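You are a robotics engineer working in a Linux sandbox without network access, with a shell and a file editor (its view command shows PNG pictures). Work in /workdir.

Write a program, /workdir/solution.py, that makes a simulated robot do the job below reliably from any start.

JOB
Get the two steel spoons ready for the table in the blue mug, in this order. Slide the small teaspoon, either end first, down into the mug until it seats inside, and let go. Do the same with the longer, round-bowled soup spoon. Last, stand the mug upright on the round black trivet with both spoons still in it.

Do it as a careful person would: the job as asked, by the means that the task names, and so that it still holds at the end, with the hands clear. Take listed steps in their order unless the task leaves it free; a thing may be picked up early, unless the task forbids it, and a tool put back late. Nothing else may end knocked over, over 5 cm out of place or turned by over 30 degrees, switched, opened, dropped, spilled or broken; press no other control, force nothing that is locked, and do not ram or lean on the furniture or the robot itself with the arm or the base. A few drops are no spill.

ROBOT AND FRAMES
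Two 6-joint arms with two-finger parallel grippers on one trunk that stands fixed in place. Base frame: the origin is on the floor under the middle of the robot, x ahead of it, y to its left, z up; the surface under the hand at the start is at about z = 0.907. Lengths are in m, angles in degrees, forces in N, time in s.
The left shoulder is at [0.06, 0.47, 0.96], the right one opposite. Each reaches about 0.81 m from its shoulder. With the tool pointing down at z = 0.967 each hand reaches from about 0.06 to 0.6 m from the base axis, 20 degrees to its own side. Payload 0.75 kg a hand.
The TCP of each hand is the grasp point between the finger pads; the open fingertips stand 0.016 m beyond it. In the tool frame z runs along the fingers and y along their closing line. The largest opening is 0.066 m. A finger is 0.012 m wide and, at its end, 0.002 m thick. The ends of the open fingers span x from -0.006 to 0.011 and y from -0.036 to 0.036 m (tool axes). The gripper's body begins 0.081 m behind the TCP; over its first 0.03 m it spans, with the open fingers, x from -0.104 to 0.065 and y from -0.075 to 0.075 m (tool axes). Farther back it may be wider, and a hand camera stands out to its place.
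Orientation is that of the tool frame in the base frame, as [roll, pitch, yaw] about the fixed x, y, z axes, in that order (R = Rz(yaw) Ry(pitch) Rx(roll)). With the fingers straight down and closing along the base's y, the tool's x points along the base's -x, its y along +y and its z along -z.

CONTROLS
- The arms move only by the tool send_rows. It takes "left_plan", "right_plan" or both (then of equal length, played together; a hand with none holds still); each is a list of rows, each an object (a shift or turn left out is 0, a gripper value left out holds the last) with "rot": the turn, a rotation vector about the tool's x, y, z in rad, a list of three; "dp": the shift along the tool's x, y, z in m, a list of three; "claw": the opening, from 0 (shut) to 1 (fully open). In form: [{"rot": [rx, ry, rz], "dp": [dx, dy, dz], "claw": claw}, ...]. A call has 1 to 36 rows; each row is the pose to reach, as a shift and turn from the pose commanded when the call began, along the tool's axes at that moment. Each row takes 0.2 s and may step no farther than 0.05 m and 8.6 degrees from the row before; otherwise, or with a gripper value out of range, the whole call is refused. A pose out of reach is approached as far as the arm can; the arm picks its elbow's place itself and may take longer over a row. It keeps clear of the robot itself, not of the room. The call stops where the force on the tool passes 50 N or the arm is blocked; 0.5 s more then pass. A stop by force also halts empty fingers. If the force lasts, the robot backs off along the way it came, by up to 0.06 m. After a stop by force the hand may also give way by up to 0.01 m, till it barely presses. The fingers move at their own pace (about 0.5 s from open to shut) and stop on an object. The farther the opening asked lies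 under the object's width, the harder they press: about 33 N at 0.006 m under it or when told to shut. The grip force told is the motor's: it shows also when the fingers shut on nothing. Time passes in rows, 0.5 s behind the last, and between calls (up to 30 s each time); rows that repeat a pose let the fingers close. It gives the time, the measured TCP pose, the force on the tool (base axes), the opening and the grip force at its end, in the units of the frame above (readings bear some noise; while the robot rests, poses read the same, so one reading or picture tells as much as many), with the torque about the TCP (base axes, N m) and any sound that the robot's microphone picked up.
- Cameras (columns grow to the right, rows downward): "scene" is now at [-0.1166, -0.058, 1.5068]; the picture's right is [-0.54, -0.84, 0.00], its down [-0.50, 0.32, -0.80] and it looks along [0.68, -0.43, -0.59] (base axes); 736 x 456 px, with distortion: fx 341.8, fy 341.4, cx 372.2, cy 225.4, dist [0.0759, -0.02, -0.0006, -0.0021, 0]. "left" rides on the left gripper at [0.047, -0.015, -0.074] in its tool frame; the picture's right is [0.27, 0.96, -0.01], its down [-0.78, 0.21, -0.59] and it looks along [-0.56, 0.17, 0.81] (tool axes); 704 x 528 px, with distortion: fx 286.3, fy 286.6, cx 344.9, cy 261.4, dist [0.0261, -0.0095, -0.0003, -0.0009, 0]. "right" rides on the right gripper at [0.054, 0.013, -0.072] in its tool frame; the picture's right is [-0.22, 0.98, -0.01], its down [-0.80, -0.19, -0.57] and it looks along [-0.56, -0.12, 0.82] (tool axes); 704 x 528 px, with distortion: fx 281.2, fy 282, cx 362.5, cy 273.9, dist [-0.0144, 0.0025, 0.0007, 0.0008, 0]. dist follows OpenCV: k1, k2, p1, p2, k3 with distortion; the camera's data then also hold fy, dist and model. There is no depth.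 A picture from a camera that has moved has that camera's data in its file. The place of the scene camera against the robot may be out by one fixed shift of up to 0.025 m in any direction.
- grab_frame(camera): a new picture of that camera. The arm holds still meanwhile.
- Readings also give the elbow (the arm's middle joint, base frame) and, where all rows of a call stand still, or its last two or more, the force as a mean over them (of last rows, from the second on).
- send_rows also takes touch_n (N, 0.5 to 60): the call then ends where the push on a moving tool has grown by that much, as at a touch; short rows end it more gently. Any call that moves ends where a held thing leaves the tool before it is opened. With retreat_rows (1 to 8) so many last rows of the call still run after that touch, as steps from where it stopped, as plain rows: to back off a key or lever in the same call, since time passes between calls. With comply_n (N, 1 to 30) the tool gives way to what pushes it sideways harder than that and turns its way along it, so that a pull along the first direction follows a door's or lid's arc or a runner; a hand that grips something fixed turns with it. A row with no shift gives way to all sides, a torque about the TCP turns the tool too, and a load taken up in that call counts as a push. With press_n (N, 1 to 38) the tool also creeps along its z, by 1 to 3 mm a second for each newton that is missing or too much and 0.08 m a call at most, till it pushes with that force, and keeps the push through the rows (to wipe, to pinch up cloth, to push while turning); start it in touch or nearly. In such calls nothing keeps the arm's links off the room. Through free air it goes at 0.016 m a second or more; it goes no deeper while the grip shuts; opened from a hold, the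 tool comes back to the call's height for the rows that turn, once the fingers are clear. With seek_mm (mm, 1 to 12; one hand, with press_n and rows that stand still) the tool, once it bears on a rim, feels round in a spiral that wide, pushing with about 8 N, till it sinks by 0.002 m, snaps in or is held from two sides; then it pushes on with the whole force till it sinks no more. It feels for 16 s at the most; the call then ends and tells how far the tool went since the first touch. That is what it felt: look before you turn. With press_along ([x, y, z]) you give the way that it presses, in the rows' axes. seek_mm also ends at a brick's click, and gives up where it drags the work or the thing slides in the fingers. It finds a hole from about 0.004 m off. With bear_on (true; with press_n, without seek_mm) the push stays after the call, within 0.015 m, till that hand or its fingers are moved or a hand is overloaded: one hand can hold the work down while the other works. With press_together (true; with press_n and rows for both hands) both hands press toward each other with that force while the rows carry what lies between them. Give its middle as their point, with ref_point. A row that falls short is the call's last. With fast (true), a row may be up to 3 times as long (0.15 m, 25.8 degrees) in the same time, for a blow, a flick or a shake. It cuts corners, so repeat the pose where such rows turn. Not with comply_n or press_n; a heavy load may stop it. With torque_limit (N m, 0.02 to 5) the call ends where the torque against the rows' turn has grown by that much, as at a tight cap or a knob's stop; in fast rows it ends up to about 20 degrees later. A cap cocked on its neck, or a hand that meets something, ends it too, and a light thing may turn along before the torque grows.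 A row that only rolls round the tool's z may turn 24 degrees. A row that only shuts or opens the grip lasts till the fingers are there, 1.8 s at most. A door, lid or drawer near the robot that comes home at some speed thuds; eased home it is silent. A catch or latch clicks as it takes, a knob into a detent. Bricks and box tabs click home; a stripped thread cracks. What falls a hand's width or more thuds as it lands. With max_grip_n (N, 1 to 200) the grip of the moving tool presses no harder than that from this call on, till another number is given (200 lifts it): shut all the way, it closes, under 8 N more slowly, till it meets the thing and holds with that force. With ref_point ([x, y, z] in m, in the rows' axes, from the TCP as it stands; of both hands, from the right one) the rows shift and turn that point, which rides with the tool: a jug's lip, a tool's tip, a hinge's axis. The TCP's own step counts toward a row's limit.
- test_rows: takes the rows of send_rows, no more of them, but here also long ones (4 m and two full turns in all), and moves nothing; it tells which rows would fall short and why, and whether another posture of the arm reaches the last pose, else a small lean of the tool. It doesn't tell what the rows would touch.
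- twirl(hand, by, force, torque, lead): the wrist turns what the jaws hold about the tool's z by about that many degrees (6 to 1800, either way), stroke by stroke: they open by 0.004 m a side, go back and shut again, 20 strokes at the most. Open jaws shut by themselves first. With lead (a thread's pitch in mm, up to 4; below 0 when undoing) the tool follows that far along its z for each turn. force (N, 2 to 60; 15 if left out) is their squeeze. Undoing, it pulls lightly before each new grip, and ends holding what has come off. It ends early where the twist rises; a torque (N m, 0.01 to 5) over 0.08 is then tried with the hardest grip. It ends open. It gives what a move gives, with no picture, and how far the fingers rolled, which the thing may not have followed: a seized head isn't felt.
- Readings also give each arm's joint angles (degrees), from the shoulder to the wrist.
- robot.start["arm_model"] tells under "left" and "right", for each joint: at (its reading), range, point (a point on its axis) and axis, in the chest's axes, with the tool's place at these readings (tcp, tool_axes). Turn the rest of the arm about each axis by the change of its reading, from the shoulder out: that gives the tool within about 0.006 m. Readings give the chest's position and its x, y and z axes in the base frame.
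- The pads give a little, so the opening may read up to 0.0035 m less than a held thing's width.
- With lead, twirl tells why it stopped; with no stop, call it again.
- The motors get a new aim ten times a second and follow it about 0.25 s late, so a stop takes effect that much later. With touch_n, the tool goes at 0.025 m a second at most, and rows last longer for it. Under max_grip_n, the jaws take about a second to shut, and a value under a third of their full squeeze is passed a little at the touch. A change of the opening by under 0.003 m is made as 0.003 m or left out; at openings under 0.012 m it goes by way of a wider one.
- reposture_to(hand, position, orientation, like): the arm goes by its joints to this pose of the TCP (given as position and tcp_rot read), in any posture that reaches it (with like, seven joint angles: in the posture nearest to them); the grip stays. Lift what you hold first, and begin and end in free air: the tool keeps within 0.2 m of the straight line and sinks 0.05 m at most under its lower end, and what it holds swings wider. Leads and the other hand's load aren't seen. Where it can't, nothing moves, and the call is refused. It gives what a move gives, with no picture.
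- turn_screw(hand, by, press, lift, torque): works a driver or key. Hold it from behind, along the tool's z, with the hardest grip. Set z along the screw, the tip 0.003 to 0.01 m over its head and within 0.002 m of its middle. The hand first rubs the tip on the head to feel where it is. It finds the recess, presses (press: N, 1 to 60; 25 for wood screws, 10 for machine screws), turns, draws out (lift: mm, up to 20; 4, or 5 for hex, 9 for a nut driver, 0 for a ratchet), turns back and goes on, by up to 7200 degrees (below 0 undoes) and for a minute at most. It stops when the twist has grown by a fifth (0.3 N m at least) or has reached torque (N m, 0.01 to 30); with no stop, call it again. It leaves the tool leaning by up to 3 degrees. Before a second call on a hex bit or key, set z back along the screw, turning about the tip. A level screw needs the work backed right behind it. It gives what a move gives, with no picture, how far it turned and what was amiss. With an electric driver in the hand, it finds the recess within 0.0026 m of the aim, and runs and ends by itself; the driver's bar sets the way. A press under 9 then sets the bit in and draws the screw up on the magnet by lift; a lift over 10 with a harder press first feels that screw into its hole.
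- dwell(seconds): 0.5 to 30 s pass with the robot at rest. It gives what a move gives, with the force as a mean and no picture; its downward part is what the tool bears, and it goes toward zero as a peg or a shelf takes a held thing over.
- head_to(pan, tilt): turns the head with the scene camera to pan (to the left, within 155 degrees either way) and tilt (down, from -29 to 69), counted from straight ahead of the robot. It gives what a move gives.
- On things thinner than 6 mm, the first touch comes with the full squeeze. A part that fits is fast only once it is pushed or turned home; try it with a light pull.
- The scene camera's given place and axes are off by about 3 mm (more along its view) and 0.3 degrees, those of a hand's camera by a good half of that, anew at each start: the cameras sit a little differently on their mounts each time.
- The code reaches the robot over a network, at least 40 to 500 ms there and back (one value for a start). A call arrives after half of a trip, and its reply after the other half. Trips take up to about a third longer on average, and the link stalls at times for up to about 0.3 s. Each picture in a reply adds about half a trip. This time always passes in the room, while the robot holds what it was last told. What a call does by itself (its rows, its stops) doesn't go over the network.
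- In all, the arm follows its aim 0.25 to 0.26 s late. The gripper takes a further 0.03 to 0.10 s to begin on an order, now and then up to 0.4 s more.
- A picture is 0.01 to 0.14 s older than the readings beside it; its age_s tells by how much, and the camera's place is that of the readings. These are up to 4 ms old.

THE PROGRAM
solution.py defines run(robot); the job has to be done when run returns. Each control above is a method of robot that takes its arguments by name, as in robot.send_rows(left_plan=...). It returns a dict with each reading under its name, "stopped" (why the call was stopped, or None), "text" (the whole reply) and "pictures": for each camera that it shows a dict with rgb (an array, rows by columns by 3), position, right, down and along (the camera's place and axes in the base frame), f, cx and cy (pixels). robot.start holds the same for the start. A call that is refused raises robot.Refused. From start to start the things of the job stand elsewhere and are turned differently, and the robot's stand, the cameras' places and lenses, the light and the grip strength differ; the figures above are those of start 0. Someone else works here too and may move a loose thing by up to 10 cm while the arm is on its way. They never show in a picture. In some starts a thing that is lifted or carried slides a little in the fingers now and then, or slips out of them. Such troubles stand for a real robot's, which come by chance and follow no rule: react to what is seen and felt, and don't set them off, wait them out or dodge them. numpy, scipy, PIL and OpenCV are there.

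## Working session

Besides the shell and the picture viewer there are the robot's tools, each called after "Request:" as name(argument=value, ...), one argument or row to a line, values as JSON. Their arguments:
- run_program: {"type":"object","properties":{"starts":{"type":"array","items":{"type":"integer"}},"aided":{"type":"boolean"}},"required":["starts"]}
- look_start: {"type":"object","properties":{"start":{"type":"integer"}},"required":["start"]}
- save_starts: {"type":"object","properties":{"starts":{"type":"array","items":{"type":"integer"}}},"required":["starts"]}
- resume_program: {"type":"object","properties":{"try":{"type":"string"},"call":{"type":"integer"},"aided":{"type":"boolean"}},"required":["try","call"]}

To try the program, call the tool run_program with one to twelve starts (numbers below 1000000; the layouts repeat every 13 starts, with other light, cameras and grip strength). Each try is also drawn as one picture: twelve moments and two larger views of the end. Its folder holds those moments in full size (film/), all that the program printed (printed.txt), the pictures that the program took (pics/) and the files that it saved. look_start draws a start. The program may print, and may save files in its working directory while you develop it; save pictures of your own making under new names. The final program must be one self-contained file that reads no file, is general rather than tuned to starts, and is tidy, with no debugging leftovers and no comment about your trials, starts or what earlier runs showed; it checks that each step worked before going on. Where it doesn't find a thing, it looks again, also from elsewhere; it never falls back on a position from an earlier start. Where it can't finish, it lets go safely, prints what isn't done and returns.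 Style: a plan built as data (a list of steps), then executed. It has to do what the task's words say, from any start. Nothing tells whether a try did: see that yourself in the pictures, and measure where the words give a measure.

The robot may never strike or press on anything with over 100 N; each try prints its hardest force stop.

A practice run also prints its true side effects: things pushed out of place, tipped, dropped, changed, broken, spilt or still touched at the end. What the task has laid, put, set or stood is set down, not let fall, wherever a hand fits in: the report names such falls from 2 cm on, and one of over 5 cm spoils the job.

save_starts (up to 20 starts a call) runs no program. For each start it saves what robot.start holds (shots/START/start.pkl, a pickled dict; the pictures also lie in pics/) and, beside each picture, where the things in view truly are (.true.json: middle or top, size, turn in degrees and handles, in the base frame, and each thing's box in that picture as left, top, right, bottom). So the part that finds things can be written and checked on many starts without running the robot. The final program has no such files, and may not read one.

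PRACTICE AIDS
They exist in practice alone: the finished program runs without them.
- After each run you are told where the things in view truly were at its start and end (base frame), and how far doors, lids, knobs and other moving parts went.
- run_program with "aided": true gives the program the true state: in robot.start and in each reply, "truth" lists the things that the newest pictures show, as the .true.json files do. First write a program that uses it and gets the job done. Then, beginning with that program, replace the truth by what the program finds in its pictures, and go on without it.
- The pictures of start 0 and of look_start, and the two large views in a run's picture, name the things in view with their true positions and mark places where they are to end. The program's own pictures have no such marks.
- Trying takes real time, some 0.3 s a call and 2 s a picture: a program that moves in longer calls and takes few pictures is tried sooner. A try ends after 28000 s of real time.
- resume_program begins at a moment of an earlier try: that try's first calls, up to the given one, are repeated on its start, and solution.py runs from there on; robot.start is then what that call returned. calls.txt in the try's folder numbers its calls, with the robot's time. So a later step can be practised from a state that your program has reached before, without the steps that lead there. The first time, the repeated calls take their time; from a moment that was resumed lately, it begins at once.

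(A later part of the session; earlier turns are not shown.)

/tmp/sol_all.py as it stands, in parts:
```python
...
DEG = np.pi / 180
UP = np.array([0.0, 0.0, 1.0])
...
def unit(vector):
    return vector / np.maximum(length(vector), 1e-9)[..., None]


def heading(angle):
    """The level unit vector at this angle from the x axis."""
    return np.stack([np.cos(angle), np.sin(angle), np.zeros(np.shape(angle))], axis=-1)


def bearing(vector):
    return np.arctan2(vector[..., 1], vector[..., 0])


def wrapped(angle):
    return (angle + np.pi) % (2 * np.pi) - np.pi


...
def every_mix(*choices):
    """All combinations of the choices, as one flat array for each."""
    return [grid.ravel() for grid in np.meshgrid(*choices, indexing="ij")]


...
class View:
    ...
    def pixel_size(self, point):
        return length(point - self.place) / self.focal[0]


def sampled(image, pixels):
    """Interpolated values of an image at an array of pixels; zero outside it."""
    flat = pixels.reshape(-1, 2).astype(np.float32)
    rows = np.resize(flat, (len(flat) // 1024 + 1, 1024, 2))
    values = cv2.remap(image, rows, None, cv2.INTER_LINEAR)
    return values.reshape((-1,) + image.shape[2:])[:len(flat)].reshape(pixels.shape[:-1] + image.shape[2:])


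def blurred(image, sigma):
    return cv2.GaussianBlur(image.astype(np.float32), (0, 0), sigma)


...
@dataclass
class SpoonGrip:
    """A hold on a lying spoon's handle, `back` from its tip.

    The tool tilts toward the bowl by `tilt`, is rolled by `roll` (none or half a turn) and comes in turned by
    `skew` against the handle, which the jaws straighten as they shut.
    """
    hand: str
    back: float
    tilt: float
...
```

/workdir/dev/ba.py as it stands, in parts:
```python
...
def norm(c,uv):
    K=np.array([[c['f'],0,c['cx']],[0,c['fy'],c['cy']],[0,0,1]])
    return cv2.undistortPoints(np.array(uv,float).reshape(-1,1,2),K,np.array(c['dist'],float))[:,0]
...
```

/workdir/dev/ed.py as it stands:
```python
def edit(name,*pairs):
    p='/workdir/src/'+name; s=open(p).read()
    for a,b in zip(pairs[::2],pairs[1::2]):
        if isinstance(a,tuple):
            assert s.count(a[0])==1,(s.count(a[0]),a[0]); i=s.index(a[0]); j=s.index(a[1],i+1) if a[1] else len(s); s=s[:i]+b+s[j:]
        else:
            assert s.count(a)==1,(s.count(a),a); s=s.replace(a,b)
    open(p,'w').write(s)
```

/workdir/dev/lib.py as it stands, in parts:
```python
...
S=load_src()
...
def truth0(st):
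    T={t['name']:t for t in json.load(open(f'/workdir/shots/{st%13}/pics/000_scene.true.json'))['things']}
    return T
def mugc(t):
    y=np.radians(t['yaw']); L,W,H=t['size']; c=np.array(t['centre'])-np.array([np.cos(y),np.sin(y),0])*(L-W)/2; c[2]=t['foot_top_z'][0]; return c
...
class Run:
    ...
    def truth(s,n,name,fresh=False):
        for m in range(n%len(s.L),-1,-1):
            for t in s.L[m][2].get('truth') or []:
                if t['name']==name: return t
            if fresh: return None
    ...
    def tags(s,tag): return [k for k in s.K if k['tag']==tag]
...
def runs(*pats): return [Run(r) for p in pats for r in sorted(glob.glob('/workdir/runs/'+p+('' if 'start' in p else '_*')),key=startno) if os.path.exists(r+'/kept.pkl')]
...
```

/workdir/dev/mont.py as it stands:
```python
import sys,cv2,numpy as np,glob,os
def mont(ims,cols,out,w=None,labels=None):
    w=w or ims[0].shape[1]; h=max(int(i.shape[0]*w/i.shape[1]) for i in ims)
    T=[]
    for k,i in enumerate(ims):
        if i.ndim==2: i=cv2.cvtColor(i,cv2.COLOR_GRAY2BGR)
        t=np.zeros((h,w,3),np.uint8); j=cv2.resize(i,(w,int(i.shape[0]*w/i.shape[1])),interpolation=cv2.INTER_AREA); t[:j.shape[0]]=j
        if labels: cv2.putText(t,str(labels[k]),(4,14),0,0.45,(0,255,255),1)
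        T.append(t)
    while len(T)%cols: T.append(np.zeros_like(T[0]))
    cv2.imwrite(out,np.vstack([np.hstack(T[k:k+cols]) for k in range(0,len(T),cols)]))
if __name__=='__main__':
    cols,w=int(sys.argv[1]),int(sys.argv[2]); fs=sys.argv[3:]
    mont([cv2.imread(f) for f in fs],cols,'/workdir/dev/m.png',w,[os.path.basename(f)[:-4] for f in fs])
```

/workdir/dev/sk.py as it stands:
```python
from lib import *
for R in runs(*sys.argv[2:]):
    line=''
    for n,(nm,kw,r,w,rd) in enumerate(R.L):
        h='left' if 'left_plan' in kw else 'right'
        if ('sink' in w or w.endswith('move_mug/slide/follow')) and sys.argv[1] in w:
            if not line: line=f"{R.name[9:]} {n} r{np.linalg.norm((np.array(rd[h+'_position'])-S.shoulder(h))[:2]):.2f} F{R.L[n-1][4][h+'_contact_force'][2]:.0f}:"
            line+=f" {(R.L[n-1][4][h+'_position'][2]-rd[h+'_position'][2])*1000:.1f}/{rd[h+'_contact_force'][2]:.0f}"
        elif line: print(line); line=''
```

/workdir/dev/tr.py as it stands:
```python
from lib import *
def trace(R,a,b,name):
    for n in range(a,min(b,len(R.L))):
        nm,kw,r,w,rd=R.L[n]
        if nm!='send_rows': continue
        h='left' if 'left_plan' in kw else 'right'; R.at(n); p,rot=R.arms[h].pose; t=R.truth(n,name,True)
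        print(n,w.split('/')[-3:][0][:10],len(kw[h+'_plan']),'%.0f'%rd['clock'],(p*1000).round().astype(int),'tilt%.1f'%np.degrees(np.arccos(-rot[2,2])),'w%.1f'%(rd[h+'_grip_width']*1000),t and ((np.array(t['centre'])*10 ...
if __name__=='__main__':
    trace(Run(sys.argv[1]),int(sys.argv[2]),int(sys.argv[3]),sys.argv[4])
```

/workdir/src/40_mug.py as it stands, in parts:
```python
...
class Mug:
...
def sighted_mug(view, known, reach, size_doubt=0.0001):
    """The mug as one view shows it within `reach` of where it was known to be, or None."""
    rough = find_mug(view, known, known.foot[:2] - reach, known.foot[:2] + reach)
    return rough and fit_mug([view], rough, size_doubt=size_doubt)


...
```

View /workdir/dev/m.png

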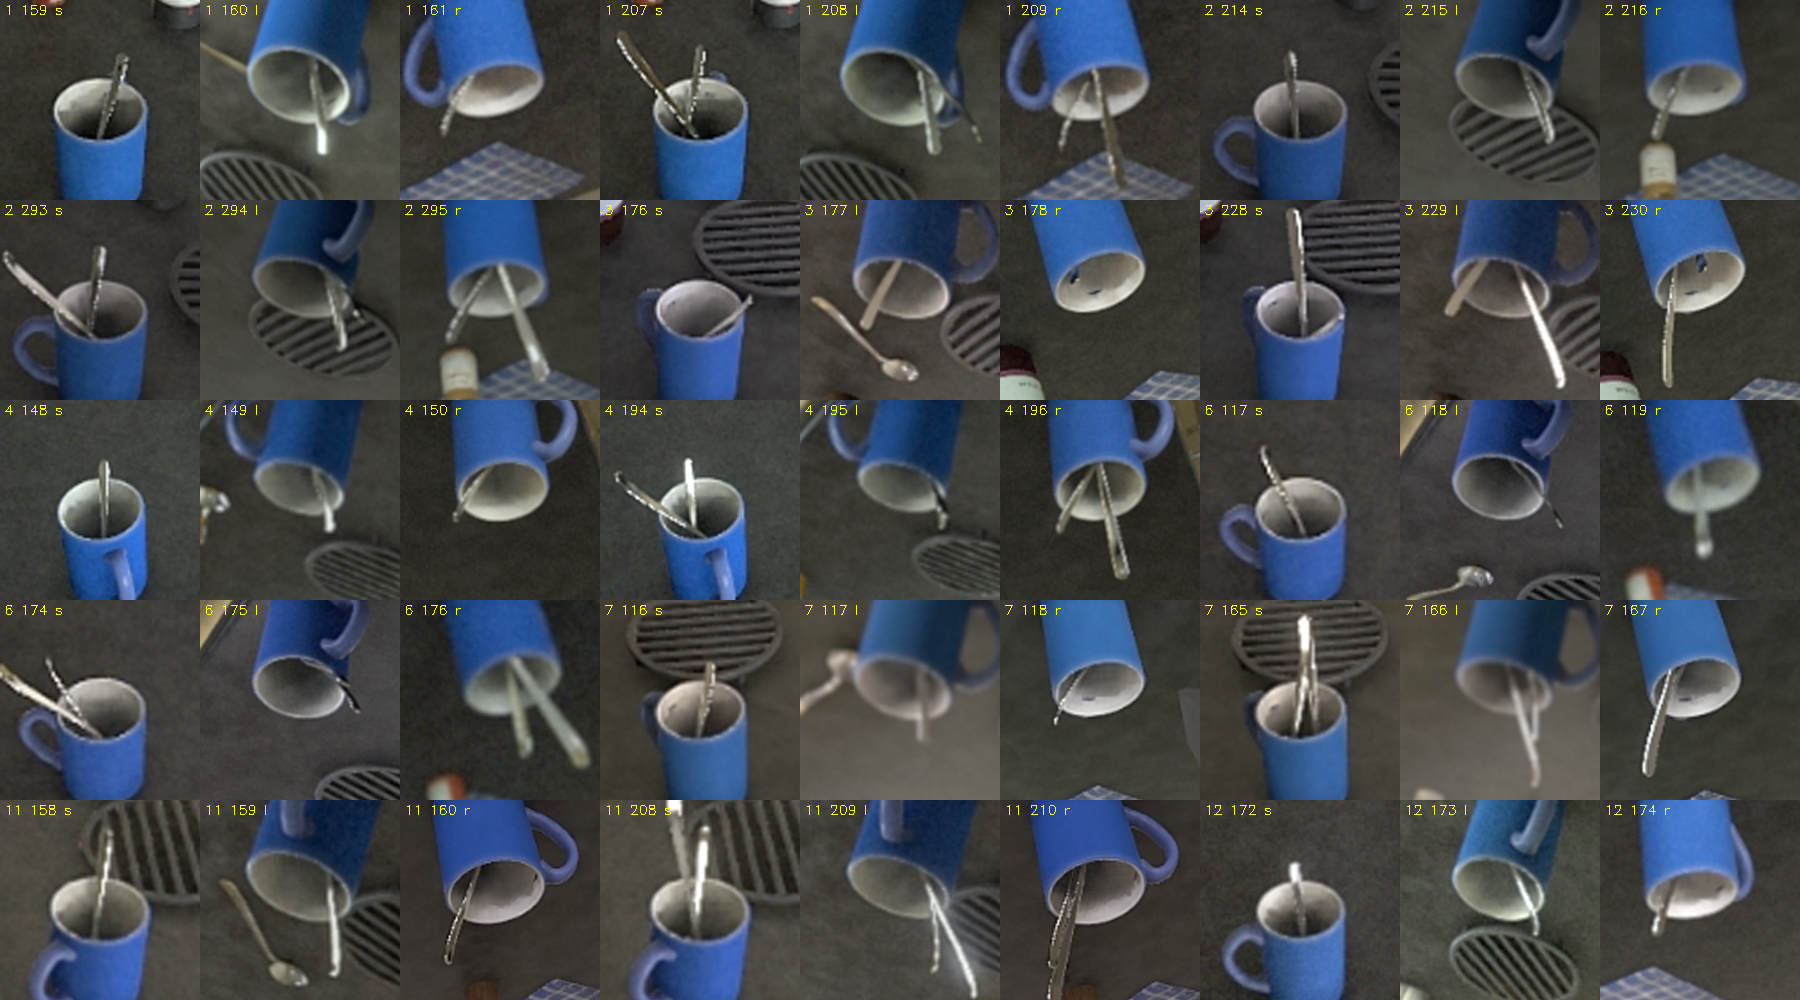

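```bash
cd /workdir/dev; cat >> ../src/40_mug.py <<'E'
def find_standing(sightings, rises):
    """How clearly, and leaning toward which bearing, a spoon's handle stands out of the mug over these heights.

    `sightings` pairs each view with the mug as it shows there.
    """
    leans, sways, slants = every_mix(np.arange(90) * 4 * DEG, np.arange(-45, 46, 9) * DEG, np.arange(14, 42, 3) * DEG)
    total = 0
    for view, mug in sightings:
        on_rim = mug.mouth + (mug.radius - Mug.WALL) * heading(leans)
        slopes = UP + np.tan(slants)[:, None] * heading(leans + sways)
        pixels = view.pixels(on_rim[:, None] + np.linspace(*rises, 14)[:, None] * slopes[:, None])
        across = unit(pixels[:, -1:] - pixels[:, :1])[..., ::-1] * [-1, 1] * 0.008 / view.pixel_size(mug.mouth)
        light = blurred(np.log(view.grey + 8), 0.8)
        left, middle, right = (sampled(light, pixels + side * across) for side in (-1, 0, 1))
        total += np.clip((abs(2 * middle - left - right) - abs(left - right)) / 0.3, 0, 1).mean(axis=1) / len(sightings)
    return total.max(), wrapped(leans[total.argmax()])


E
cat > t_st.py <<'E'
from lib import *
for R in runs(*sys.argv[1:]):
    line=R.name[4:]
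    for k in R.tags('observe'):
        sc=k['scene']; n=k['n']; tm=R.truth(n,'mug'); c=mugc(tm)
        si=[(v,S.sighted_mug(v,sc.mug,0.03)) for v in (R.view(m) for m in (n-2,n-1,n))]; si=[s for s in si if s[1]]
        line+=' |'
        for kind,rises in ((S.TEASPOON,(-0.015,0.022)),(S.SOUP_SPOON,(0.02,0.054))):
            t=R.truth(n,kind.name); d=np.array(t['centre'])-c; inn=np.linalg.norm(d[:2])<0.04
            s,lean=S.find_standing(si,rises)
            rim=d+(tm['foot_top_z'][1]-t['centre'][2])/np.tan(np.radians(max(t['tilt'],1)))*S.heading(np.radians(t['yaw']+180))
            line+=f" {s:.2f}({np.degrees(S.wrapped(lean-S.bearing(rim))):.0f})" if inn else f" [{s:.2f}]"
    print(line)
E
python3 t_st.py 011 012
```

```text
start4 | 0.77(-4) [0.56] | 0.55(0) [0.44] | 0.55(-4) [0.50] | 0.52(-12) [0.45] | 0.72(-76) [0.85]
start7 | [0.64] [0.87] | [0.65] [0.86] | [0.66] [0.90] | [0.64] 0.89(-151)
start10 | [0.74] [0.78] | [0.69] [0.77] | [0.70] [0.77] | [0.83] 0.84(13) | [0.76] 0.81(16)
start0 | [0.61] [0.52] | 0.78(-2) [0.54] | 0.73(2) [0.52] | 0.76(-6) [0.56]
start1 | [0.55] [0.48] | [0.59] [0.55] | 0.79(1) [0.52] | 0.77(44) 0.64(0) | 0.78(71) 0.90(8)
start2 | [0.53] [0.64] | [0.62] [0.45] | [0.58] [0.47] | [0.54] [0.43] | 0.82(-4) [0.51] | 0.79(-4) [0.50] | 0.89(76) 0.81(4) | 0.78(-7) 0.89(18)
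start3 | [0.62] [0.71] | [0.54] [0.58] | [0.59] [0.50] | 0.81(5) [0.53] | 0.88(135) 0.99(-9) | 0.69(154) 0.68(-4)
start4 | [0.59] [0.59] | 0.70(5) [0.53] | 0.82(71) 0.69(23) | 0.81(-3) 0.65(68)
start5 | [0.57] [0.41] | [0.57] [0.45] | [0.58] [0.46] | [0.58] [0.46] | [0.67] 0.73(1) | [0.54] 0.72(2)
start6 | [0.57] [0.45] | [0.53] [0.51] | 0.60(4) [0.53] | 0.99(31) 0.84(1) | 0.63(63) 0.62(-19)
start7 | [0.44] [0.55] | [0.48] [0.63] | 0.66(-15) [0.69] | 0.83(-26) 1.00(-0) | 0.76(-4) 0.58(15)
start8 | [0.59] [0.54] | [0.57] [0.48] | 0.74(-10) [0.57] | 0.75(-10) [0.53] | 0.72(-6) [0.55] | 0.72(-6) [0.55] | 0.72(9) [0.55]
start11 | [0.44] [0.48] | [0.64] [0.47] | 0.90(-6) [0.75] | 0.81(-0) 0.86(3) | 0.86(-7) 0.73(1)
start12 | [0.59] [0.50] | [0.70] [0.55] | 0.90(3) [0.63] | 0.95(3) [0.60] | 0.89(3) [0.58] | 0.91(3) [0.58] | 0.81(-2) [0.51]
```

```bash
cd /workdir/dev; python3 - <<'E'
from ed import edit
edit('40_mug.py',('def find_standing',None),'''def find_new_handle(before, after, rise):
    """How clearly, and toward which bearing, a spoon's handle has come to stand out of the mug by `rise`.

    `before` and `after` pair each of the same cameras' views with the mug as it shows there.
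    """
    leans, sways, slants = every_mix(np.arange(90) * 4 * DEG, np.arange(-45, 46, 9) * DEG, np.arange(14, 42, 3) * DEG)
    shafts = np.linspace(-0.02, rise, 16)[:, None] * (UP + np.tan(slants)[:, None] * heading(leans + sways))[:, None]

    def streaks(view, mug, aside=0.0):
        pixels = view.pixels(mug.mouth + (mug.radius - Mug.WALL) * heading(leans)[:, None] + shafts)
        across = unit(pixels[:, -1:] - pixels[:, :1])[..., ::-1] * [-1, 1] / view.pixel_size(mug.mouth)
        light = blurred(np.log(view.grey + 8), 0.8)
        left, middle, right = (sampled(light, pixels + (aside + side) * across) for side in (-0.008, 0, 0.008))
        return np.clip((abs(2 * middle - left - right) - abs(left - right)) / 0.3, 0, 1)

    gains = np.mean([streaks(*new) - np.max([streaks(*old, aside) for aside in (-0.002, 0, 0.002)], axis=0)
                     for old, new in zip(before, after) if old[1] and new[1]], axis=(0, 2))
    return gains.max(), wrapped(leans[gains.argmax()])


''')
E
cat > t_st.py <<'E'
from lib import *
for R in runs(*sys.argv[1:]):
    line=R.name[4:]; old=None; was={}
    for k in R.tags('observe'):
        sc=k['scene']; n=k['n']; tm=R.truth(n,'mug'); c=mugc(tm)
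        si=[(v,S.sighted_mug(v,sc.mug,0.03)) for v in (R.view(m) for m in (n-2,n-1,n))]
        line+=' |'
        for kind,rises in ((S.TEASPOON,0.024),(S.SOUP_SPOON,0.054)):
            t=R.truth(n,kind.name); d=np.array(t['centre'])-c; inn=np.linalg.norm(d[:2])<0.04; new=inn and not was.get(kind); was[kind]=inn
            if old is None or np.linalg.norm(c-c0)>0.03: continue
            s,lean=S.find_new_handle(old,si,rises)
            rim=d+(tm['foot_top_z'][1]-t['centre'][2])/np.tan(np.radians(max(t['tilt'],1)))*S.heading(np.radians(t['yaw']+180))
            line+=f" {s:.2f}({np.degrees(S.wrapped(lean-S.bearing(rim))):.0f})" if new else f" [{s:.2f}]"
        old=si; c0=c
    print(line)
E
python3 t_st.py 011 012
```

```text
start4 | | [0.04] [0.01] | [0.01] [0.01] | [-0.00] [-0.00] |
start7 | | [0.01] [0.01] | [0.00] [-0.01] | [0.29] 0.35(1)
start10 | | [0.13] [0.12] | [0.06] [0.13] | [0.42] 0.39(-3) |
start0 | | 0.42(-2) [0.27] | [0.08] [0.10] |
start1 | | | 0.51(1) [0.29] | [0.46] 0.37(-56) |
start2 | | | [0.05] [0.06] | [0.07] [0.02] | 0.62(-4) [0.39] | [0.02] [0.06] | [0.47] 0.44(-0) |
start3 | | | | 0.45(1) [0.26] | [0.52] 0.54(-5) |
start4 | | 0.48(5) [0.31] | [0.46] 0.34(-9) |
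start5 | | [0.05] [0.06] | [0.05] [0.07] | [0.07] [0.06] | [0.32] 0.37(1) |
start6 | | [0.09] [0.10] | 0.38(-8) [0.32] | [0.54] 0.52(1) |
start7 | | [0.08] [0.03] | 0.51(-15) [0.35] | [0.28] 0.47(12) |
start8 | | [0.09] [0.03] | 0.48(-10) [0.28] | [0.01] [-0.00] | [0.05] [0.06] | [0.02] [-0.00] |
start11 | | | 0.62(-6) [0.49] | [0.20] 0.23(-1) |
start12 | | [0.11] [0.13] | 0.58(-1) [0.32] | [0.05] [0.03] | [0.02] [0.02] | [0.00] [0.00] |
```

```bash
cd /workdir/dev; sed -i 's/np.linspace(-0.02, rise, 16)/np.linspace(rise - 0.045, rise, 16)/' ../src/40_mug.py; python3 t_st.py 012 | sed 's/\[0.0.\]//g'; python3 sk.py pick_up 012; echo; python3 sk.py insert 012; echo;  python3 sk.py move_mug 012
```

```text
start0 | | 0.42(-2) [0.33] |  [0.16] |
start1 | | | 0.50(1) [0.32] | [0.45] 0.44(-64) |
start2 | | |   |   | 0.61(-8) [0.31] |   | [0.46] 0.48(4) |
start3 | | | | 0.45(5) [0.24] | [0.51] 0.47(-5) |
start4 | | 0.48(1) [0.42] | [0.46] 0.43(-1) |
start5 | |   |   |   | [0.32] 0.39(1) |
start6 | |  [0.19] | 0.40(-8) [0.42] | [0.54] 0.63(1) |
start7 | |  [0.11] | 0.50(-3) [0.36] | [0.26] 0.70(16) |
start8 | |   | 0.47(-10) [0.32] |   |  [0.20] |   |
start11 | | | 0.64(-2) [0.37] | [0.20] 0.43(3) |
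start12 | | [0.11] [0.18] | 0.58(-1) [0.30] |   |   |   |
0 73 r0.53 F7: 4.2/5 2.4/5 3.8/5 2.8/6 2.1/6 2.3/10 0.1/16 0.0/18 -0.1/20 -0.1/14
0 118 r0.26 F6: 2.8/7 3.0/6 3.2/7 2.4/13 0.1/24 0.1/33 0.1/43 -0.1/28
1 118 r0.41 F6: 2.9/7 3.1/7 3.4/7 2.8/7 0.4/13 0.1/21 0.1/24 -0.2/12
1 170 r0.56 F5: 3.5/3 3.3/3 2.3/3 1.7/4 4.8/3 1.5/3 1.1/5 0.0/4 -0.1/8 -0.7/-6
2 122 r0.41 F7: 3.5/4 2.1/7 1.9/7 3.2/9 0.1/16 0.1/21 0.0/25 -0.1/12
2 147 r0.40 F8: 2.7/6 2.7/6 4.1/7 2.4/7 1.6/8 0.2/18 0.0/21 0.1/24 -0.1/14
2 173 r0.38 F7: 3.3/7 3.3/7 3.1/8 3.6/7 0.7/15 0.1/21 0.0/24 -0.1/14
2 223 r0.39 F7: 1.5/7 2.6/8 4.1/7 3.3/7 2.4/8 0.0/12 0.2/22 -0.1/27 0.0/14
2 249 r0.38 F8: 2.9/7 2.8/6 3.1/7 2.7/8 0.6/15 0.0/23 0.0/25 0.0/16
3 128 r0.52 F3: 2.7/3 2.2/3 3.3/2 2.9/1 0.6/2 2.1/4 0.1/5 0.0/7 0.0/10 0.0/-1
3 188 r0.51 F5: 3.2/6 2.6/6 3.2/6 1.8/12 0.0/17 0.1/20 -0.1/22 0.0/12
4 74 r0.50 F2: 2.5/2 1.5/3 2.7/4 2.5/3 3.1/3 0.8/4 4.4/2 0.5/5 0.0/7 -0.1/10 -0.3/-6
4 109 r0.46 F7: 3.2/7 3.1/7 2.5/6 3.0/6 0.7/13 -0.1/20 0.0/20 -0.1/8
4 157 r0.28 F6: 3.4/6 2.8/7 2.6/6 1.2/10 0.4/21 0.3/31 0.0/38 -0.1/21
5 72 r0.73 F-2: -0.1/3 3.6/3 8.4/5 -0.3/3 -0.6/5 1.4/11 0.0/2
5 104 r0.71 F-1: 1.4/-2 5.7/-1 -1.2/6 0.1/7 3.3/5 1.2/7 0.3/7 1.0/10 0.1/10 0.0/5
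5 128 r0.39 F6: 3.1/7 2.7/6 3.2/6 2.4/6 3.1/6 1.2/10 0.1/19 0.0/23 -0.1/10
6 83 r0.57 F5: 0.8/6 3.8/6 1.4/6 2.3/6 2.8/7 1.1/3 0.0/8 0.0/11 0.0/1
6 130 r0.50 F6: 3.3/6 4.1/6 2.7/4 1.9/10 0.0/16 0.0/18 0.0/20 -0.1/13
7 83 r0.57 F-8: -0.5/3 5.5/6 2.8/6 4.4/6 0.0/12 0.0/15 0.0/16 0.0/0
7 125 r0.41 F7: 3.0/7 3.0/6 2.9/7 3.0/7 0.5/15 0.0/20 -0.1/24 0.0/11
8 75 r0.60 F-7: -0.4/1 1.7/6 3.0/6 -0.3/7 6.1/7 2.3/9 0.1/14 -0.1/16 0.0/18 0.0/3
8 115 r0.48 F4: 1.2/4 1.6/5 3.1/4 0.4/6 2.9/5 2.1/6 1.0/5 2.6/8 0.9/11 0.1/18 -0.1/19 0.1/10
8 145 r0.63 F4: 1.9/6 3.9/7 2.5/6 2.7/5 2.9/6 4.1/9 0.2/13 -0.3/14 0.0/16 0.0/6
8 180 r0.50 F1: 0.0/2 1.7/3 3.2/3 1.6/4 3.1/3 0.2/7 0.0/9 0.0/12 0.0/1
8 234 r0.39 F6: 3.0/8 3.3/7 3.6/7 0.7/14 0.1/22 0.0/26 -0.1/11
11 116 r0.52 F4: 3.2/3 0.2/3 2.9/4 3.4/4 0.9/4 2.4/4 0.0/8 0.0/10 0.0/10 -0.1/2
11 167 r0.43 F7: 2.6/6 3.3/8 3.1/7 3.1/8 2.3/9 0.2/17 0.0/21 -0.2/23 -0.1/13
12 72 r0.64 F5: 2.6/6 1.8/6 4.7/6 2.5/5 3.5/6 0.5/11 0.0/15 0.1/16 -0.3/2
12 107 r0.49 F-6: 0.0/-0 0.5/4 1.2/3 0.0/-6
12 126 r0.49 F2: 1.6/2 2.4/1 3.0/2 1.7/3 2.2/2 1.4/2 1.0/6 0.0/9 0.0/12 -0.1/-4
12 198 r0.47 F2: 1.8/6 4.2/7 2.5/6 2.6/8 0.0/16 0.0/20 0.0/22 0.0/12
12 221 r0.47 F8: 3.5/6 3.3/8 3.1/6 2.8/7 1.2/12 -0.1/19 0.0/22 0.0/8

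0 96 r0.44 F6: 3.3/6 3.1/6 2.6/6 3.0/7 2.5/6 3.5/6 3.3/6 3.1/7
0 139 r0.45 F5: 3.1/7 3.2/6 1.9/6 3.5/7 3.2/6 3.3/5 3.1/6 3.3/7
1 139 r0.53 F3: 2.0/3 2.3/2 2.9/3 1.5/3 2.7/1 0.0/4 1.2/5 1.8/6 1.0/6 2.2/6 2.0/6 2.1/7 1.0/5 1.6/8 0.4/8
1 196 r0.67 F-0: 3.0/1 0.0/1 2.9/0 -0.1/1 1.0/2 0.8/2 1.8/-2
2 195 r0.60 F2: 2.6/2 1.5/1 1.2/2 1.5/3 3.6/2 1.4/4 1.8/1 -0.1/3 3.1/3 2.7/3 0.4/4 1.1/4 1.7/5 1.6/5
2 274 r0.62 F2: 2.2/2 2.9/2 0.9/3 1.6/4 2.3/3 1.4/3 1.4/3 1.5/4 0.8/5 1.4/5 2.2/6 0.4/7 2.6/7 2.5/5
3 154 r0.62 F-0: 0.0/2 1.9/1 0.0/2 2.5/1 1.1/2 1.1/2 0.5/3 1.1/2 1.4/3 0.5/4 1.0/5 1.3/5 1.5/5 2.6/5 2.6/5 3.6/5 1.1/7
3 210 r0.62 F2: 2.0/1 2.0/4 0.9/4 3.1/2 0.9/3 1.4/5 1.7/4 2.1/3 2.3/4 -0.1/4 1.8/6 -0.1/8 0.3/2
4 134 r0.64 F4: 3.4/3 1.8/4 2.3/5 3.0/4 3.0/5 2.6/4 4.7/4 1.9/4 2.2/6
4 179 r0.49 F5: 4.7/6 3.0/6 2.8/6 3.2/6 3.4/6 2.7/7 3.2/6 2.7/5
5 151 r0.61 F2: 2.4/2 1.3/2 1.1/2 0.9/1 1.9/3 2.8/1 1.8/2 1.7/3 1.2/4 1.9/2 -0.5/4 1.3/5 1.1/5 2.7/6 1.6/6 2.0/5
6 104 r0.50 F5: 3.4/6 2.8/6 3.0/5 2.9/5 3.7/5 2.8/4 3.1/6 3.1/5
6 152 r0.66 F0: 1.2/1 1.1/1 1.2/-0 3.4/0 1.6/2 0.5/2 0.7/1 1.7/2 2.0/2 0.1/2 2.0/2 0.5/4 2.4/5 1.1/5 4.0/5 2.6/5
7 104 r0.66 F-0: 2.3/-0 1.5/-1 0.7/0 1.5/1 0.2/1 0.2/3 0.8/3 1.2/-3
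7 146 r0.56 F3: 3.1/4 0.9/3 1.5/3 2.5/5 1.9/2 0.8/5 1.7/6 2.2/4 1.5/5 3.0/5 0.8/6 2.0/7 2.4/5
8 202 r0.59 F2: 0.5/3 1.7/3 1.9/4 2.0/4 2.0/4 0.0/4 1.2/6 1.6/5 0.5/6 1.0/6 1.9/6 2.8/6 3.7/7 2.2/6 3.3/6
11 141 r0.66 F3: 2.3/3 -0.5/4 1.0/5 1.8/6 1.0/5 1.8/6 3.0/6 2.7/6 2.5/6 5.5/4 1.5/5 2.4/5
11 191 r0.53 F5: 1.6/4 2.4/5 2.0/6 -0.1/7 2.5/6 2.2/7 3.0/7 3.5/6 3.5/6 1.7/6 3.5/6
12 150 r0.56 F-1: 0.7/2 3.4/2 2.4/3 0.5/3 2.8/3 0.6/4 1.6/4 2.4/5 3.7/3 0.3/6 0.2/8 1.6/10 0.4/9 1.8/10 0.0/10 -0.2/14 0.0/8

0 177 r0.51 F4: 6.1/5 2.2/6 6.3/4 3.5/5 3.0/4 3.4/10 0.3/15 0.1/17
1 86 r0.48 F0: 3.1/3 3.4/4 4.5/3 3.8/2 2.2/2 2.2/-2 1.7/3 2.4/2 0.7/4 1.7/3 3.5/3 0.2/-3 0.9/4 1.5/6
1 232 r0.55 F0: 4.3/1 -0.1/2 4.5/1 1.2/1 3.2/2 3.2/2 4.7/2 0.4/2 0.4/2 1.3/3 0.3/-2
2 88 r0.59 F4: 2.1/4 0.0/2 0.5/-4 1.7/4 1.7/-5 2.4/5 1.5/2 0.0/1 1.7/6 2.4/4 3.9/5 5.0/5 3.3/5 2.9/4 3.3/5 1.5/10 0.5/12 0.0/14
2 322 r0.59 F6: 0.9/4 4.1/4 6.3/3 3.4/4 3.8/4 3.1/4 3.3/4 2.8/3 2.4/-1 0.6/-4 0.1/4
3 95 r0.59 F-0: -0.1/2 3.5/0 3.7/4 5.9/1 6.1/1 2.1/1 4.9/1 3.3/1 2.4/-8 1.4/-0 0.1/4 -0.2/4 -0.1/3 0.4/-4 0.0/-3 -0.4/5
3 252 r0.69 F-12: 0.6/3 8.9/3 9.1/3 0.8/10 0.0/8 -0.1/1 0.1/10
4 219 r0.49 F2: 4.4/3 4.3/4 7.0/4 2.7/4 1.0/12 0.1/7
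5 195 r0.61 F-14: 1.9/4 5.9/-2 2.4/4 8.0/3 7.7/10 0.0/9 -0.1/8 0.1/-2 0.1/-5
6 196 r0.69 F-6: 1.2/4 4.1/-8 4.2/5 8.5/3 2.5/9 0.1/6 0.0/9
7 194 r0.69 F-14: 9.8/5 0.2/5 0.0/7 0.2/-2 0.2/-8 -0.2/4 0.1/-2 0.0/6 0.0/4 0.1/-4 0.0/4 0.2/-6
8 272 r0.60 F-13: -0.3/3 4.8/5 3.7/4 5.9/4 2.1/13 0.2/12 0.0/13
11 88 r0.65 F1: 1.8/-4 0.7/4 2.5/4 2.1/4 0.8/4 3.3/-0 0.0/1 1.3/4 0.6/-3 0.9/-3 -0.4/4
11 233 r0.57 F-7: 4.3/-8 4.5/3 8.0/5 5.5/12 0.6/11 0.0/13 0.0/2 0.1/1
12 263 r0.64 F-16: 1.2/3 8.8/5 3.1/11 0.1/12 0.1/3 0.5/-5
```

```bash
cd /workdir/dev; python3 tr.py 012_start2 303 340 mug | cut -c1-130; echo; python3 tr.py 012_start3 238 262 mug| cut -c1-130;  echo; python3 tr.py 012_start8 256 285 mug| cut -c1-130; grep -h "mug grip" ../runs/012_*/notes.txt | cut -c1-120
```

```text
303 settle 1 528 [ 439  -17 1024] tilt29.7 w28.0 ([440, 36, 960], 911, 96.0, 0)  
304 settle 1 529 [ 438  -19 1026] tilt29.7 w28.0 ([440, 36, 960], 911, 96.0, 0)  
305 settle 1 530 [ 439  -19 1031] tilt29.9 w28.0 ([440, 36, 960], 911, 96.0, 0)  
306 settle 3 532 [ 444  -20 1007] tilt30.3 w28.0 ([440, 36, 960], 911, 96.0, 0)  
307 settle 1 532 [ 445  -20 1008] tilt30.6 w28.0 ([440, 36, 960], 911, 96.0, 0)  
309 stand_on_t 3 535 [ 445  -20 1008] tilt30.5 w5.6 ([443, 35, 960], 911, 93.0, 0)  
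310 settle 5 537 [ 445  -21 1048] tilt30.2 w5.6 ([442, 33, 998], 947, 93.0, 2)  
311 settle 2 538 [ 446  -19 1039] tilt29.8 w5.6 ([443, 34, 988], 937, 93.0, 3)  
315 stand_on_t 20 545 [ 580 -180 1015] tilt27.4 w5.6 ([576, -125, 964], 911, 93.0, 4)  
316 settle 4 546 [ 583 -183 1037] tilt29.9 w5.6 ([581, -128, 986], 935, 93.0, 2)  
317 settle 1 548 [ 582 -184 1043] tilt30.5 w5.6 ([581, -130, 992], 941, 93.0, 2)  
318 settle 1 549 [ 578 -183 1040] tilt30.1 w5.6 ([577, -129, 989], 937, 93.0, 3)  
322 move_mug 1 552 [ 579 -182 1039] tilt30.2 w5.6 ([578, -127, 988], 937, 93.0, 3)  
323 move_mug 1 553 [ 579 -181 1035] tilt30.2 w5.6 ([578, -127, 984], 933, 93.0, 3)  
324 move_mug 1 554 [ 579 -182 1029] tilt30.0 w5.6 ([578, -127, 978], 926, 93.0, 3)  
325 move_mug 1 555 [ 579 -182 1025] tilt30.0 w5.6 ([578, -128, 974], 923, 93.0, 3)  
326 move_mug 1 556 [ 579 -182 1022] tilt29.9 w5.6 ([577, -128, 970], 919, 93.0, 3)  
327 move_mug 1 557 [ 579 -183 1018] tilt30.0 w5.6 ([578, -128, 968], 917, 93.0, 2)  
328 move_mug 1 559 [ 579 -183 1015] tilt30.0 w5.6 ([578, -128, 964], 913, 93.0, 3)  
329 move_mug 1 560 [ 579 -183 1012] tilt30.1 w5.6 ([578, -128, 961], 910, 93.0, 2)  
330 move_mug 1 561 [ 580 -183 1010] tilt30.4 w5.6 ([579, -128, 960], 910, 93.0, 2)  
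331 move_mug 1 562 [ 580 -184 1009] tilt30.4 w5.6 ([579, -128, 960], 910, 92.0, 1)  
332 move_mug 1 563 [ 580 -185 1009] tilt30.3 w5.6 ([579, -129, 960], 910, 92.0, 1)  
333 stand_on_t 3 565 [ 580 -185 1009] tilt30.5 w28.4 ([579, -129, 960], 911, 92.0, 0)  
334 settle 4 567 [ 574 -183 1042] tilt29.4 w28.4 ([579, -129, 960], 911, 92.0, 0)  
335 settle 1 568 [ 572 -182 1049] tilt29.7 w28.4 ([579, -129, 960], 911, 92.0, 0)  
336 settle 7 570 [ 552 -184 1142] tilt31.9 w28.4 ([579, -129, 960], 911, 92.0, 0)  
337 settle 3 572 [ 553 -183 1127] tilt30.7 w28.4 ([579, -129, 960], 911, 92.0, 0)  
338 rest 3 573 [ 285  308 1294] tilt47.1 w66.0 ([579, -129, 960], 911, 92.0, 0)  
339 rest 14 577 [ 303 -357 1265] tilt36.9 w28.4 ([579, -129, 960], 911, 92.0, 0)  

238 settle 3 373 [405  21 998] tilt44.5 w27.7 ([446, 13, 953], 902, 44.0, 0)  
240 stand_on_t 3 375 [406  21 999] tilt44.7 w7.0 ([448, 7, 955], 901, 38.0, 3)  
241 settle 6 377 [ 406   20 1015] tilt42.9 w7.0 ([448, 5, 971], 918, 38.0, 3)  
242 settle 4 378 [ 406   23 1021] tilt43.4 w7.0 ([449, 9, 978], 925, 38.0, 4)  
243 settle 3 380 [ 406   24 1035] tilt45.1 w7.0 ([448, 10, 992], 938, 38.0, 3)  
247 stand_on_t 21 386 [ 607  -63 1060] tilt47.4 w7.0 ([651, -77, 1018], 962, 38.0, 4)  
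248 settle 4 387 [ 612  -63 1036] tilt45.2 w7.0 ([654, -78, 994], 940, 38.0, 3)  
252 move_mug 1 389 [ 613  -62 1035] tilt45.2 w7.0 ([655, -77, 993], 939, 38.0, 4)  
253 move_mug 1 390 [ 612  -62 1026] tilt44.5 w7.0 ([654, -77, 985], 930, 38.0, 4)  
254 move_mug 1 390 [ 611  -60 1017] tilt44.3 w7.0 ([653, -75, 975], 921, 38.0, 3)  
255 move_mug 1 391 [ 611  -60 1016] tilt45.5 w7.0 ([654, -74, 975], 920, 38.0, 4)  
256 move_mug 1 392 [ 611  -60 1016] tilt45.7 w7.0 ([654, -74, 975], 920, 38.0, 4)  
257 move_mug 1 393 [ 610  -60 1017] tilt45.2 w7.0 ([653, -75, 975], 920, 39.0, 4)  
258 move_mug 1 394 [ 610  -60 1016] tilt45.3 w7.0 ([653, -75, 975], 920, 39.0, 4)  
259 stand_on_t 3 396 [ 612  -62 1014] tilt45.2 w27.7 ([655, -75, 972], 922, 43.0, 0)  
260 settle 4 397 [ 604  -69 1017] tilt42.5 w28.0 ([643, -71, 972], 922, 56.0, 0)  
261 settle 3 398 [ 605  -69 1050] tilt45.1 w28.0 ([643, -71, 972], 922, 56.0, 0)  

256 settle 1 381 [ 376   33 1039] tilt30.2 w66.1 ([407, 2, 959], 910, -110.0, 0)  
258 stand_on_t 3 383 [ 376   33 1038] tilt29.9 w28.1 ([407, 2, 959], 910, -110.0, 0)  
259 settle 1 384 [ 377   33 1036] tilt30.0 w28.1 ([407, 2, 959], 910, -110.0, 0)  
260 settle 3 385 [ 383   40 1007] tilt29.7 w28.1 ([407, 2, 959], 910, -110.0, 0)  
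262 stand_on_t 3 387 [ 385   40 1005] tilt29.9 w4.5 ([419, 6, 960], 907, -101.0, 4)  
263 settle 6 388 [ 382   36 1030] tilt28.4 w4.1 ([416, 3, 981], 925, -101.0, 6)  
264 settle 3 390 [ 383   39 1044] tilt29.9 w4.1 ([418, 8, 996], 938, -101.0, 8)  
268 stand_on_t 26 396 [ 565 -156 1042] tilt30.3 w4.0 ([599, -188, 993], 934, -100.0, 9)  
272 move_mug 1 398 [ 567 -157 1042] tilt30.5 w4.0 ([602, -189, 994], 935, -100.0, 9)  
273 move_mug 1 399 [ 568 -158 1038] tilt30.1 w4.0 ([602, -191, 990], 931, -100.0, 9)  
274 move_mug 1 400 [ 568 -157 1034] tilt30.0 w4.0 ([602, -191, 986], 927, -101.0, 9)  
275 move_mug 1 400 [ 568 -157 1028] tilt29.8 w4.0 ([602, -190, 980], 921, -101.0, 9)  
276 move_mug 1 401 [ 568 -155 1026] tilt30.3 w4.0 ([603, -189, 979], 920, -100.0, 9)  
277 move_mug 1 402 [ 567 -155 1026] tilt30.5 w4.0 ([603, -188, 979], 920, -100.0, 9)  
278 move_mug 1 403 [ 567 -155 1026] tilt30.6 w4.1 ([602, -188, 979], 921, -99.0, 9)  
279 stand_on_t 3 404 [ 565 -157 1019] tilt29.6 w28.1 ([601, -188, 977], 928, -90.0, 0)  
280 settle 4 406 [ 564 -163 1041] tilt28.7 w28.1 ([600, -188, 977], 928, -89.0, 0)  
281 settle 2 407 [ 565 -164 1046] tilt29.3 w28.1 ([600, -188, 977], 928, -89.0, 0)  
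282 settle 1 408 [ 565 -164 1050] tilt29.7 w28.1 ([600, -188, 977], 928, -89.0, 0)  
283 settle 8 410 [ 550 -178 1143] tilt31.8 w28.1 ([600, -188, 977], 928, -89.0, 0)  
284 settle 2 411 [ 551 -179 1133] tilt30.9 w28.1 ([600, -188, 977], 928, -89.0, 0)  
154 mug grip 0.287 MugGrip(hand='right', azimuth=(0.0), tilt=(0.349), side=(-1))
65 mug grip 1.277 MugGrip(hand='left', azimuth=(-2.094), tilt=(0.349), side=(-1))
209 mug grip 1.080 MugGrip(hand='right', azimuth=(1.396), tilt=(0.663), side=(1))
65 mug grip 3.945 MugGrip(hand='left', azimuth=(-0.977), tilt=(0.785), side=(-1))
210 mug grip 0.752 MugGrip(hand='right', azimuth=(-0.418), tilt=(0.523), side=(-1))
236 mug grip 1.102 MugGrip(hand='right', azimuth=(0.279), tilt=(0.663), side=(-1))
65 mug grip 1.304 MugGrip(hand='left', azimuth=(-0.977), tilt=(0.523), side=(-1))
295 mug grip 0.752 MugGrip(hand='right', azimuth=(0.0), tilt=(0.523), side=(-1))
64 mug grip 0.865 MugGrip(hand='left', azimuth=(-1.535), tilt=(0.349), side=(-1))
74 mug grip 1.389 MugGrip(hand='left', azimuth=(-1.256), tilt=(0.523), side=(-1))
230 mug grip 3.236 MugGrip(hand='right', azimuth=(0.837), tilt=(0.785), side=(1))
196 mug grip 0.287 MugGrip(hand='right', azimuth=(0.0), tilt=(0.349), side=(-1))
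175 mug grip 0.752 MugGrip(hand='right', azimuth=(-0.139), tilt=(0.523), side=(-1))
176 mug grip 3.081 MugGrip(hand='right', azimuth=(0.139), tilt=(0.785), side=(-1))
167 mug grip 3.390 MugGrip(hand='right', azimuth=(0.558), tilt=(0.785), side=(1))
252 mug grip 0.752 MugGrip(hand='right', azimuth=(0.977), tilt=(0.523), side=(1))
```

```bash
cd /workdir/dev; python3 acc.py 012 2>&1 | cut -d'|' -f1 | grep -v '^start'; python3 tr.py 012_start8 238 245 "soup spoon" | cut -c1-150;  python3 tr.py 012_start6 88 98 "teaspoon" | cut -c1-150; python3 tr.py 012_start2 128 135 "teaspoon" | cut -c1-250; sed -n '240,246p' ../runs/012_start8/calls.txt | cut -c1-150
```

```text
      84 r tea lat2 back109/134 z12 dyaw-2 tilt0>4>6 w7.7 F33 
      127 r sou lat0 back105/170 z15 dyaw-2 tilt0>4>4 w16.7 F0 
      127 l tea lat9 back123/143 z19 dyaw1 tilt0>1>1 w8.3 F33 
      181 r sou lat-2 back108/182 z15 dyaw-0 tilt0>0>1 w8.1 F33 
      131 l tea lat-2 back115/143 z17 dyaw0 tilt0>2>4 w8.0 F22
      157 l tea lat-1 back115/143 z16 dyaw0 tilt0>1>3 w8.0 F22
      182 l tea lat-0 back118/143 z17 dyaw3 tilt18>17>18 w8.0 F22 
      233 r sou lat-1 back116/181 z16 dyaw-0 tilt0>1>2 w8.4 F22
      258 r sou lat-2 back113/181 z16 dyaw-0 tilt2>1>3 w8.0 F21 
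      139 l tea lat1 back108/135 z15 dyaw0 tilt0>1>1 w7.0 F33 
      197 r sou lat-1 back115/172 z15 dyaw2 tilt0>3>2 w7.8 F33 
      86 l tea lat-4 back62/129 z18 dyaw0 tilt0>7>7 w4.6 F33
      118 l tea lat-5 back108/129 z16 dyaw-0 tilt5>1>2 w7.3 F33 
      166 r sou lat1 back100/164 z18 dyaw-1 tilt0>0>3 w7.3 F33 
      138 r sou lat1 back108/187 z15 dyaw-2 tilt0>0>2 w7.8 F24 
      93 l tea lat8 back115/137 z16 dyaw7 tilt18>92>91 w1.7 F33 
      139 r sou lat4 back107/175 z16 dyaw-2 tilt0>1>2 w7.6 F33 
      92 l tea lat1 back118/136 z16 dyaw-2 tilt18>18>18 w7.5 F32 
      134 r sou lat2 back113/172 z19 dyaw1 tilt0>0>3 w7.9 F33 
      86 l tea lat-7 back85/134 z18 dyaw10 tilt0>87>86 w1.6 F28
      128 l tea lat-7 back115/134 z16 dyaw-0 tilt13>14>87 w7.6 F28
      156 l tea lat-8 back58/134 z14 dyaw-1 tilt13>2>4 w4.7 F28
      190 l tea lat-6 back109/134 z17 dyaw-0 tilt0>1>1 w7.2 F28 
      242 r sou lat5 back99/171 z20 dyaw-11 tilt0>88>85 w0.0 F26
      127 l tea lat1 back109/150 z15 dyaw-1 tilt0>0>1 w8.2 F21 
      177 r sou lat1 back113/191 z15 dyaw2 tilt0>7>5 w8.4 F21 
      82 l tea lat4 back72/132 z17 dyaw3 tilt0>15>14 w5.1 F33
      137 l tea lat6 back102/132 z16 dyaw3 tilt18>18>18 w6.5 F33 
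238 sink 1 355 [ 338 -200  930] tilt10.2 w36.4 ([346, -188, 919], 910, 73.0, 0)  
239 sink 1 356 [ 338 -200  930] tilt10.6 w36.5 ([346, -188, 919], 910, 73.0, 0)  
240 sink 1 357 [ 338 -200  930] tilt10.6 w36.2 ([346, -188, 919], 910, 73.0, 0)  
242 put_in 3 359 [ 334 -198  930] tilt10.5 w0.0 ([345, -189, 927], 893, 61.0, 88)  
243 settle 7 361 [ 333 -207  979] tilt8.0 w0.0 ([345, -198, 976], 946, 60.0, 85)  
244 settle 2 362 [ 334 -206 1000] tilt10.1 w0.0 ([345, -196, 997], 963, 61.0, 86)  
88 sink 1 158 [590 242 919] tilt10.0 w35.9 ([552, 214, 910], 899, -140.0, 18)  
89 sink 1 158 [590 242 919] tilt10.0 w35.9 ([552, 214, 910], 899, -140.0, 18)  
90 sink 1 159 [590 241 919] tilt10.0 w36.3 ([552, 214, 910], 899, -140.0, 18)  
91 sink 1 160 [590 241 919] tilt10.0 w35.9 ([552, 214, 910], 899, -140.0, 18)  
93 put_in 3 161 [590 243 919] tilt10.0 w1.7 ([550, 218, 915], 894, -138.0, 92)  
94 settle 5 163 [586 242 952] tilt9.2 w1.7 ([545, 218, 949], 926, -138.0, 91)  
95 settle 2 164 [587 240 964] tilt9.5 w1.7 ([546, 216, 960], 938, -138.0, 91)  
96 carry_spoo 28 170 [ 421   94 1151] tilt79.0 w1.5 ([405, 90, 1113], 1044, -141.0, 98)  
128 sink 1 239 [416 265 928] tilt0.9 w35.6 ([456, 247, 918], 911, -26.0, 0)  
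129 sink 1 240 [416 265 928] tilt0.9 w35.6 ([456, 247, 918], 911, -26.0, 0)  
131 put_in 3 242 [416 265 928] tilt0.8 w8.0 ([456, 247, 918], 911, -27.0, 2)  
132 settle 5 244 [413 267 956] tilt3.0 w8.0 ([452, 250, 944], 932, -27.0, 4)  
133 settle 3 246 [417 265 976] tilt0.1 w0.0 ([449, 255, 918], 911, -26.0, 0) stopped in row 3 (left hand): the held thing left the tool; the commanded pose is now the measured one opped in row 3 (left hand): the held thing left the tool; th
134 settle 7 249 [ 416  265 1035] tilt1.8 w0.0 ([449, 255, 918], 911, -26.0, 0)  
240 356.9 s send_rows
241 357.1 s grab_frame
242 358.7 s send_rows
243 360.7 s send_rows
244 361.8 s send_rows
245 365.2 s send_rows
246 366.8 s send_rows
```

```bash
cd /workdir/dev; grep -h " grip \| fetch " ../runs/012_*/notes.txt | grep -v mug | cut -c1-130 | sed 's/SpoonGrip//; s/[()]//g' | awk '!s[$3]++' | head -50; python3 - <<'E'
from lib import *
for st in range(13):
    T=truth0(st); print(st,' '.join(f"{n[:3]}({T[n]['centre'][0]:.2f},{T[n]['centre'][1]:.2f},{T[n]['yaw']:.0f})" for n in ('teaspoon','soup spoon','mug','trivet')))
E
```

```text
65 grip 0.0 hand='right', back=0.107, tilt=0.174, roll=0.0, skew=0.0
109 grip 0.304 hand='left', back=0.119, tilt=0.349, roll=0.0, skew=0.0
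161 grip 1.073 hand='right', back=0.119, tilt=0.0, roll=0.0, skew=0.0
108 grip 2.012 hand='left', back=0.120, tilt=0.0, roll=0.0, skew=0.087
64 grip 26.480 hand='left', back=0.108, tilt=-0.349, roll=3.141, skew=0.0
64 fetch 0.224 hand='left', back=0.076, tilt=-0.523, roll=3.141, skew=0.087
97 grip 0.351 hand='left', back=0.108, tilt=0.174, roll=0.0, skew=0.0
117 grip 0.376 hand='left', back=0.107, tilt=0.174, roll=0.0, skew=0.0
174 grip 0.3 hand='right', back=0.120, tilt=0.174, roll=0.0, skew=0.0
185 grip 0.283 hand='right', back=0.120, tilt=0.0, roll=0.0, skew=0.0
213 grip 0.281 hand='right', back=0.120, tilt=0.0, roll=0.0, skew=0.0
115 grip 0.649 hand='left', back=0.118, tilt=0.0, roll=0.0, skew=0.0
140 grip 0.653 hand='left', back=0.117, tilt=0.0, roll=0.0, skew=0.0
166 grip 0.624 hand='left', back=0.116, tilt=0.0, roll=0.0, skew=0.0
216 grip 0.075 hand='right', back=0.117, tilt=0.174, roll=0.0, skew=0.0
120 grip 2.685 hand='left', back=0.105, tilt=0.174, roll=0.0, skew=0.174
178 grip 0.225 hand='right', back=0.122, tilt=0.174, roll=0.0, skew=0.0
65 grip 6.886 hand='left', back=0.107, tilt=0.0, roll=0.0, skew=0.0
101 grip 5.969 hand='left', back=0.111, tilt=0.0, roll=0.0, skew=0.0
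150 grip 0.265 hand='right', back=0.118, tilt=0.0, roll=0.0, skew=0.0
64 grip 28.917 hand='left', back=0.114, tilt=-0.349, roll=0.0, skew=0.087
64 fetch 5.958 hand='left', back=0.068, tilt=-0.872, roll=3.141, skew=0.785
86 grip 28.591 hand='left', back=0.114, tilt=-0.349, roll=0.0, skew=0.087
86 fetch 4.804 hand='left', back=0.067, tilt=-0.872, roll=3.141, skew=0.698
96 grip 28.787 hand='left', back=0.105, tilt=-0.349, roll=0.0, skew=0.087
96 fetch 5.525 hand='left', back=0.056, tilt=-0.872, roll=3.141, skew=0.785
65 grip 13.436 hand='left', back=0.105, tilt=-0.349, roll=0.0, skew=-0.349
65 fetch 0.319 hand='left', back=0.075, tilt=-0.610, roll=3.141, skew=-0.174
74 grip 2.193 hand='left', back=0.110, tilt=-0.174, roll=0.0, skew=-0.087
119 grip 0.159 hand='right', back=0.110, tilt=0.174, roll=0.0, skew=0.0
64 grip 1.151 hand='left', back=0.106, tilt=0.174, roll=3.141, skew=0.0
75 grip 4.782 hand='left', back=0.106, tilt=0.0, roll=3.141, skew=0.0
64 grip 7.804 hand='left', back=0.118, tilt=-0.349, roll=0.0, skew=0.261
64 fetch 0.513 hand='left', back=0.084, tilt=-0.349, roll=3.141, skew=0.261
138 grip 27.508 hand='right', back=0.109, tilt=0.349, roll=3.141, skew=0.0
138 fetch 0.161 hand='left', back=0.058, tilt=-0.610, roll=0.0, skew=-0.087
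172 grip 0.025 hand='left', back=0.118, tilt=0.174, roll=0.0, skew=0.0
0 tea(0.54,-0.22,103) sou(0.32,-0.43,81) mug(0.38,-0.18,133) tri(0.57,-0.48,-106)
1 tea(0.44,0.39,97) sou(0.37,-0.03,178) mug(0.54,0.14,-1) tri(0.58,-0.19,-26)
2 tea(0.46,0.25,-26) sou(0.40,-0.29,122) mug(0.54,0.10,107) tri(0.58,-0.14,-87)
3 tea(0.50,0.27,180) sou(0.54,-0.23,-13) mug(0.49,0.09,50) tri(0.65,-0.08,-83)
4 tea(0.44,0.15,-85) sou(0.33,-0.38,99) mug(0.34,-0.10,-177) tri(0.55,-0.34,1)
5 tea(0.66,0.04,80) sou(0.39,-0.29,145) mug(0.48,-0.06,179) tri(0.64,-0.23,67)
6 tea(0.56,0.14,-142) sou(0.49,-0.19,82) mug(0.38,0.12,88) tri(0.65,-0.08,0)
7 tea(0.47,0.25,145) sou(0.43,-0.27,91) mug(0.44,-0.06,40) tri(0.65,-0.10,85)
8 tea(0.55,0.13,83) sou(0.35,-0.19,73) mug(0.41,0.00,-112) tri(0.60,-0.18,-79)
9 tea(0.37,0.07,-4) sou(0.34,-0.11,156) mug(0.55,0.08,161) tri(0.56,-0.16,-12)
10 tea(0.52,0.14,-115) sou(0.39,-0.22,-118) mug(0.37,0.04,-165) tri(0.58,-0.10,86)
11 tea(0.35,0.09,154) sou(0.49,-0.36,-31) mug(0.57,0.02,129) tri(0.60,-0.19,0)
12 tea(0.64,0.21,134) sou(0.39,-0.16,-90) mug(0.43,0.08,112) tri(0.61,-0.12,-19)
```

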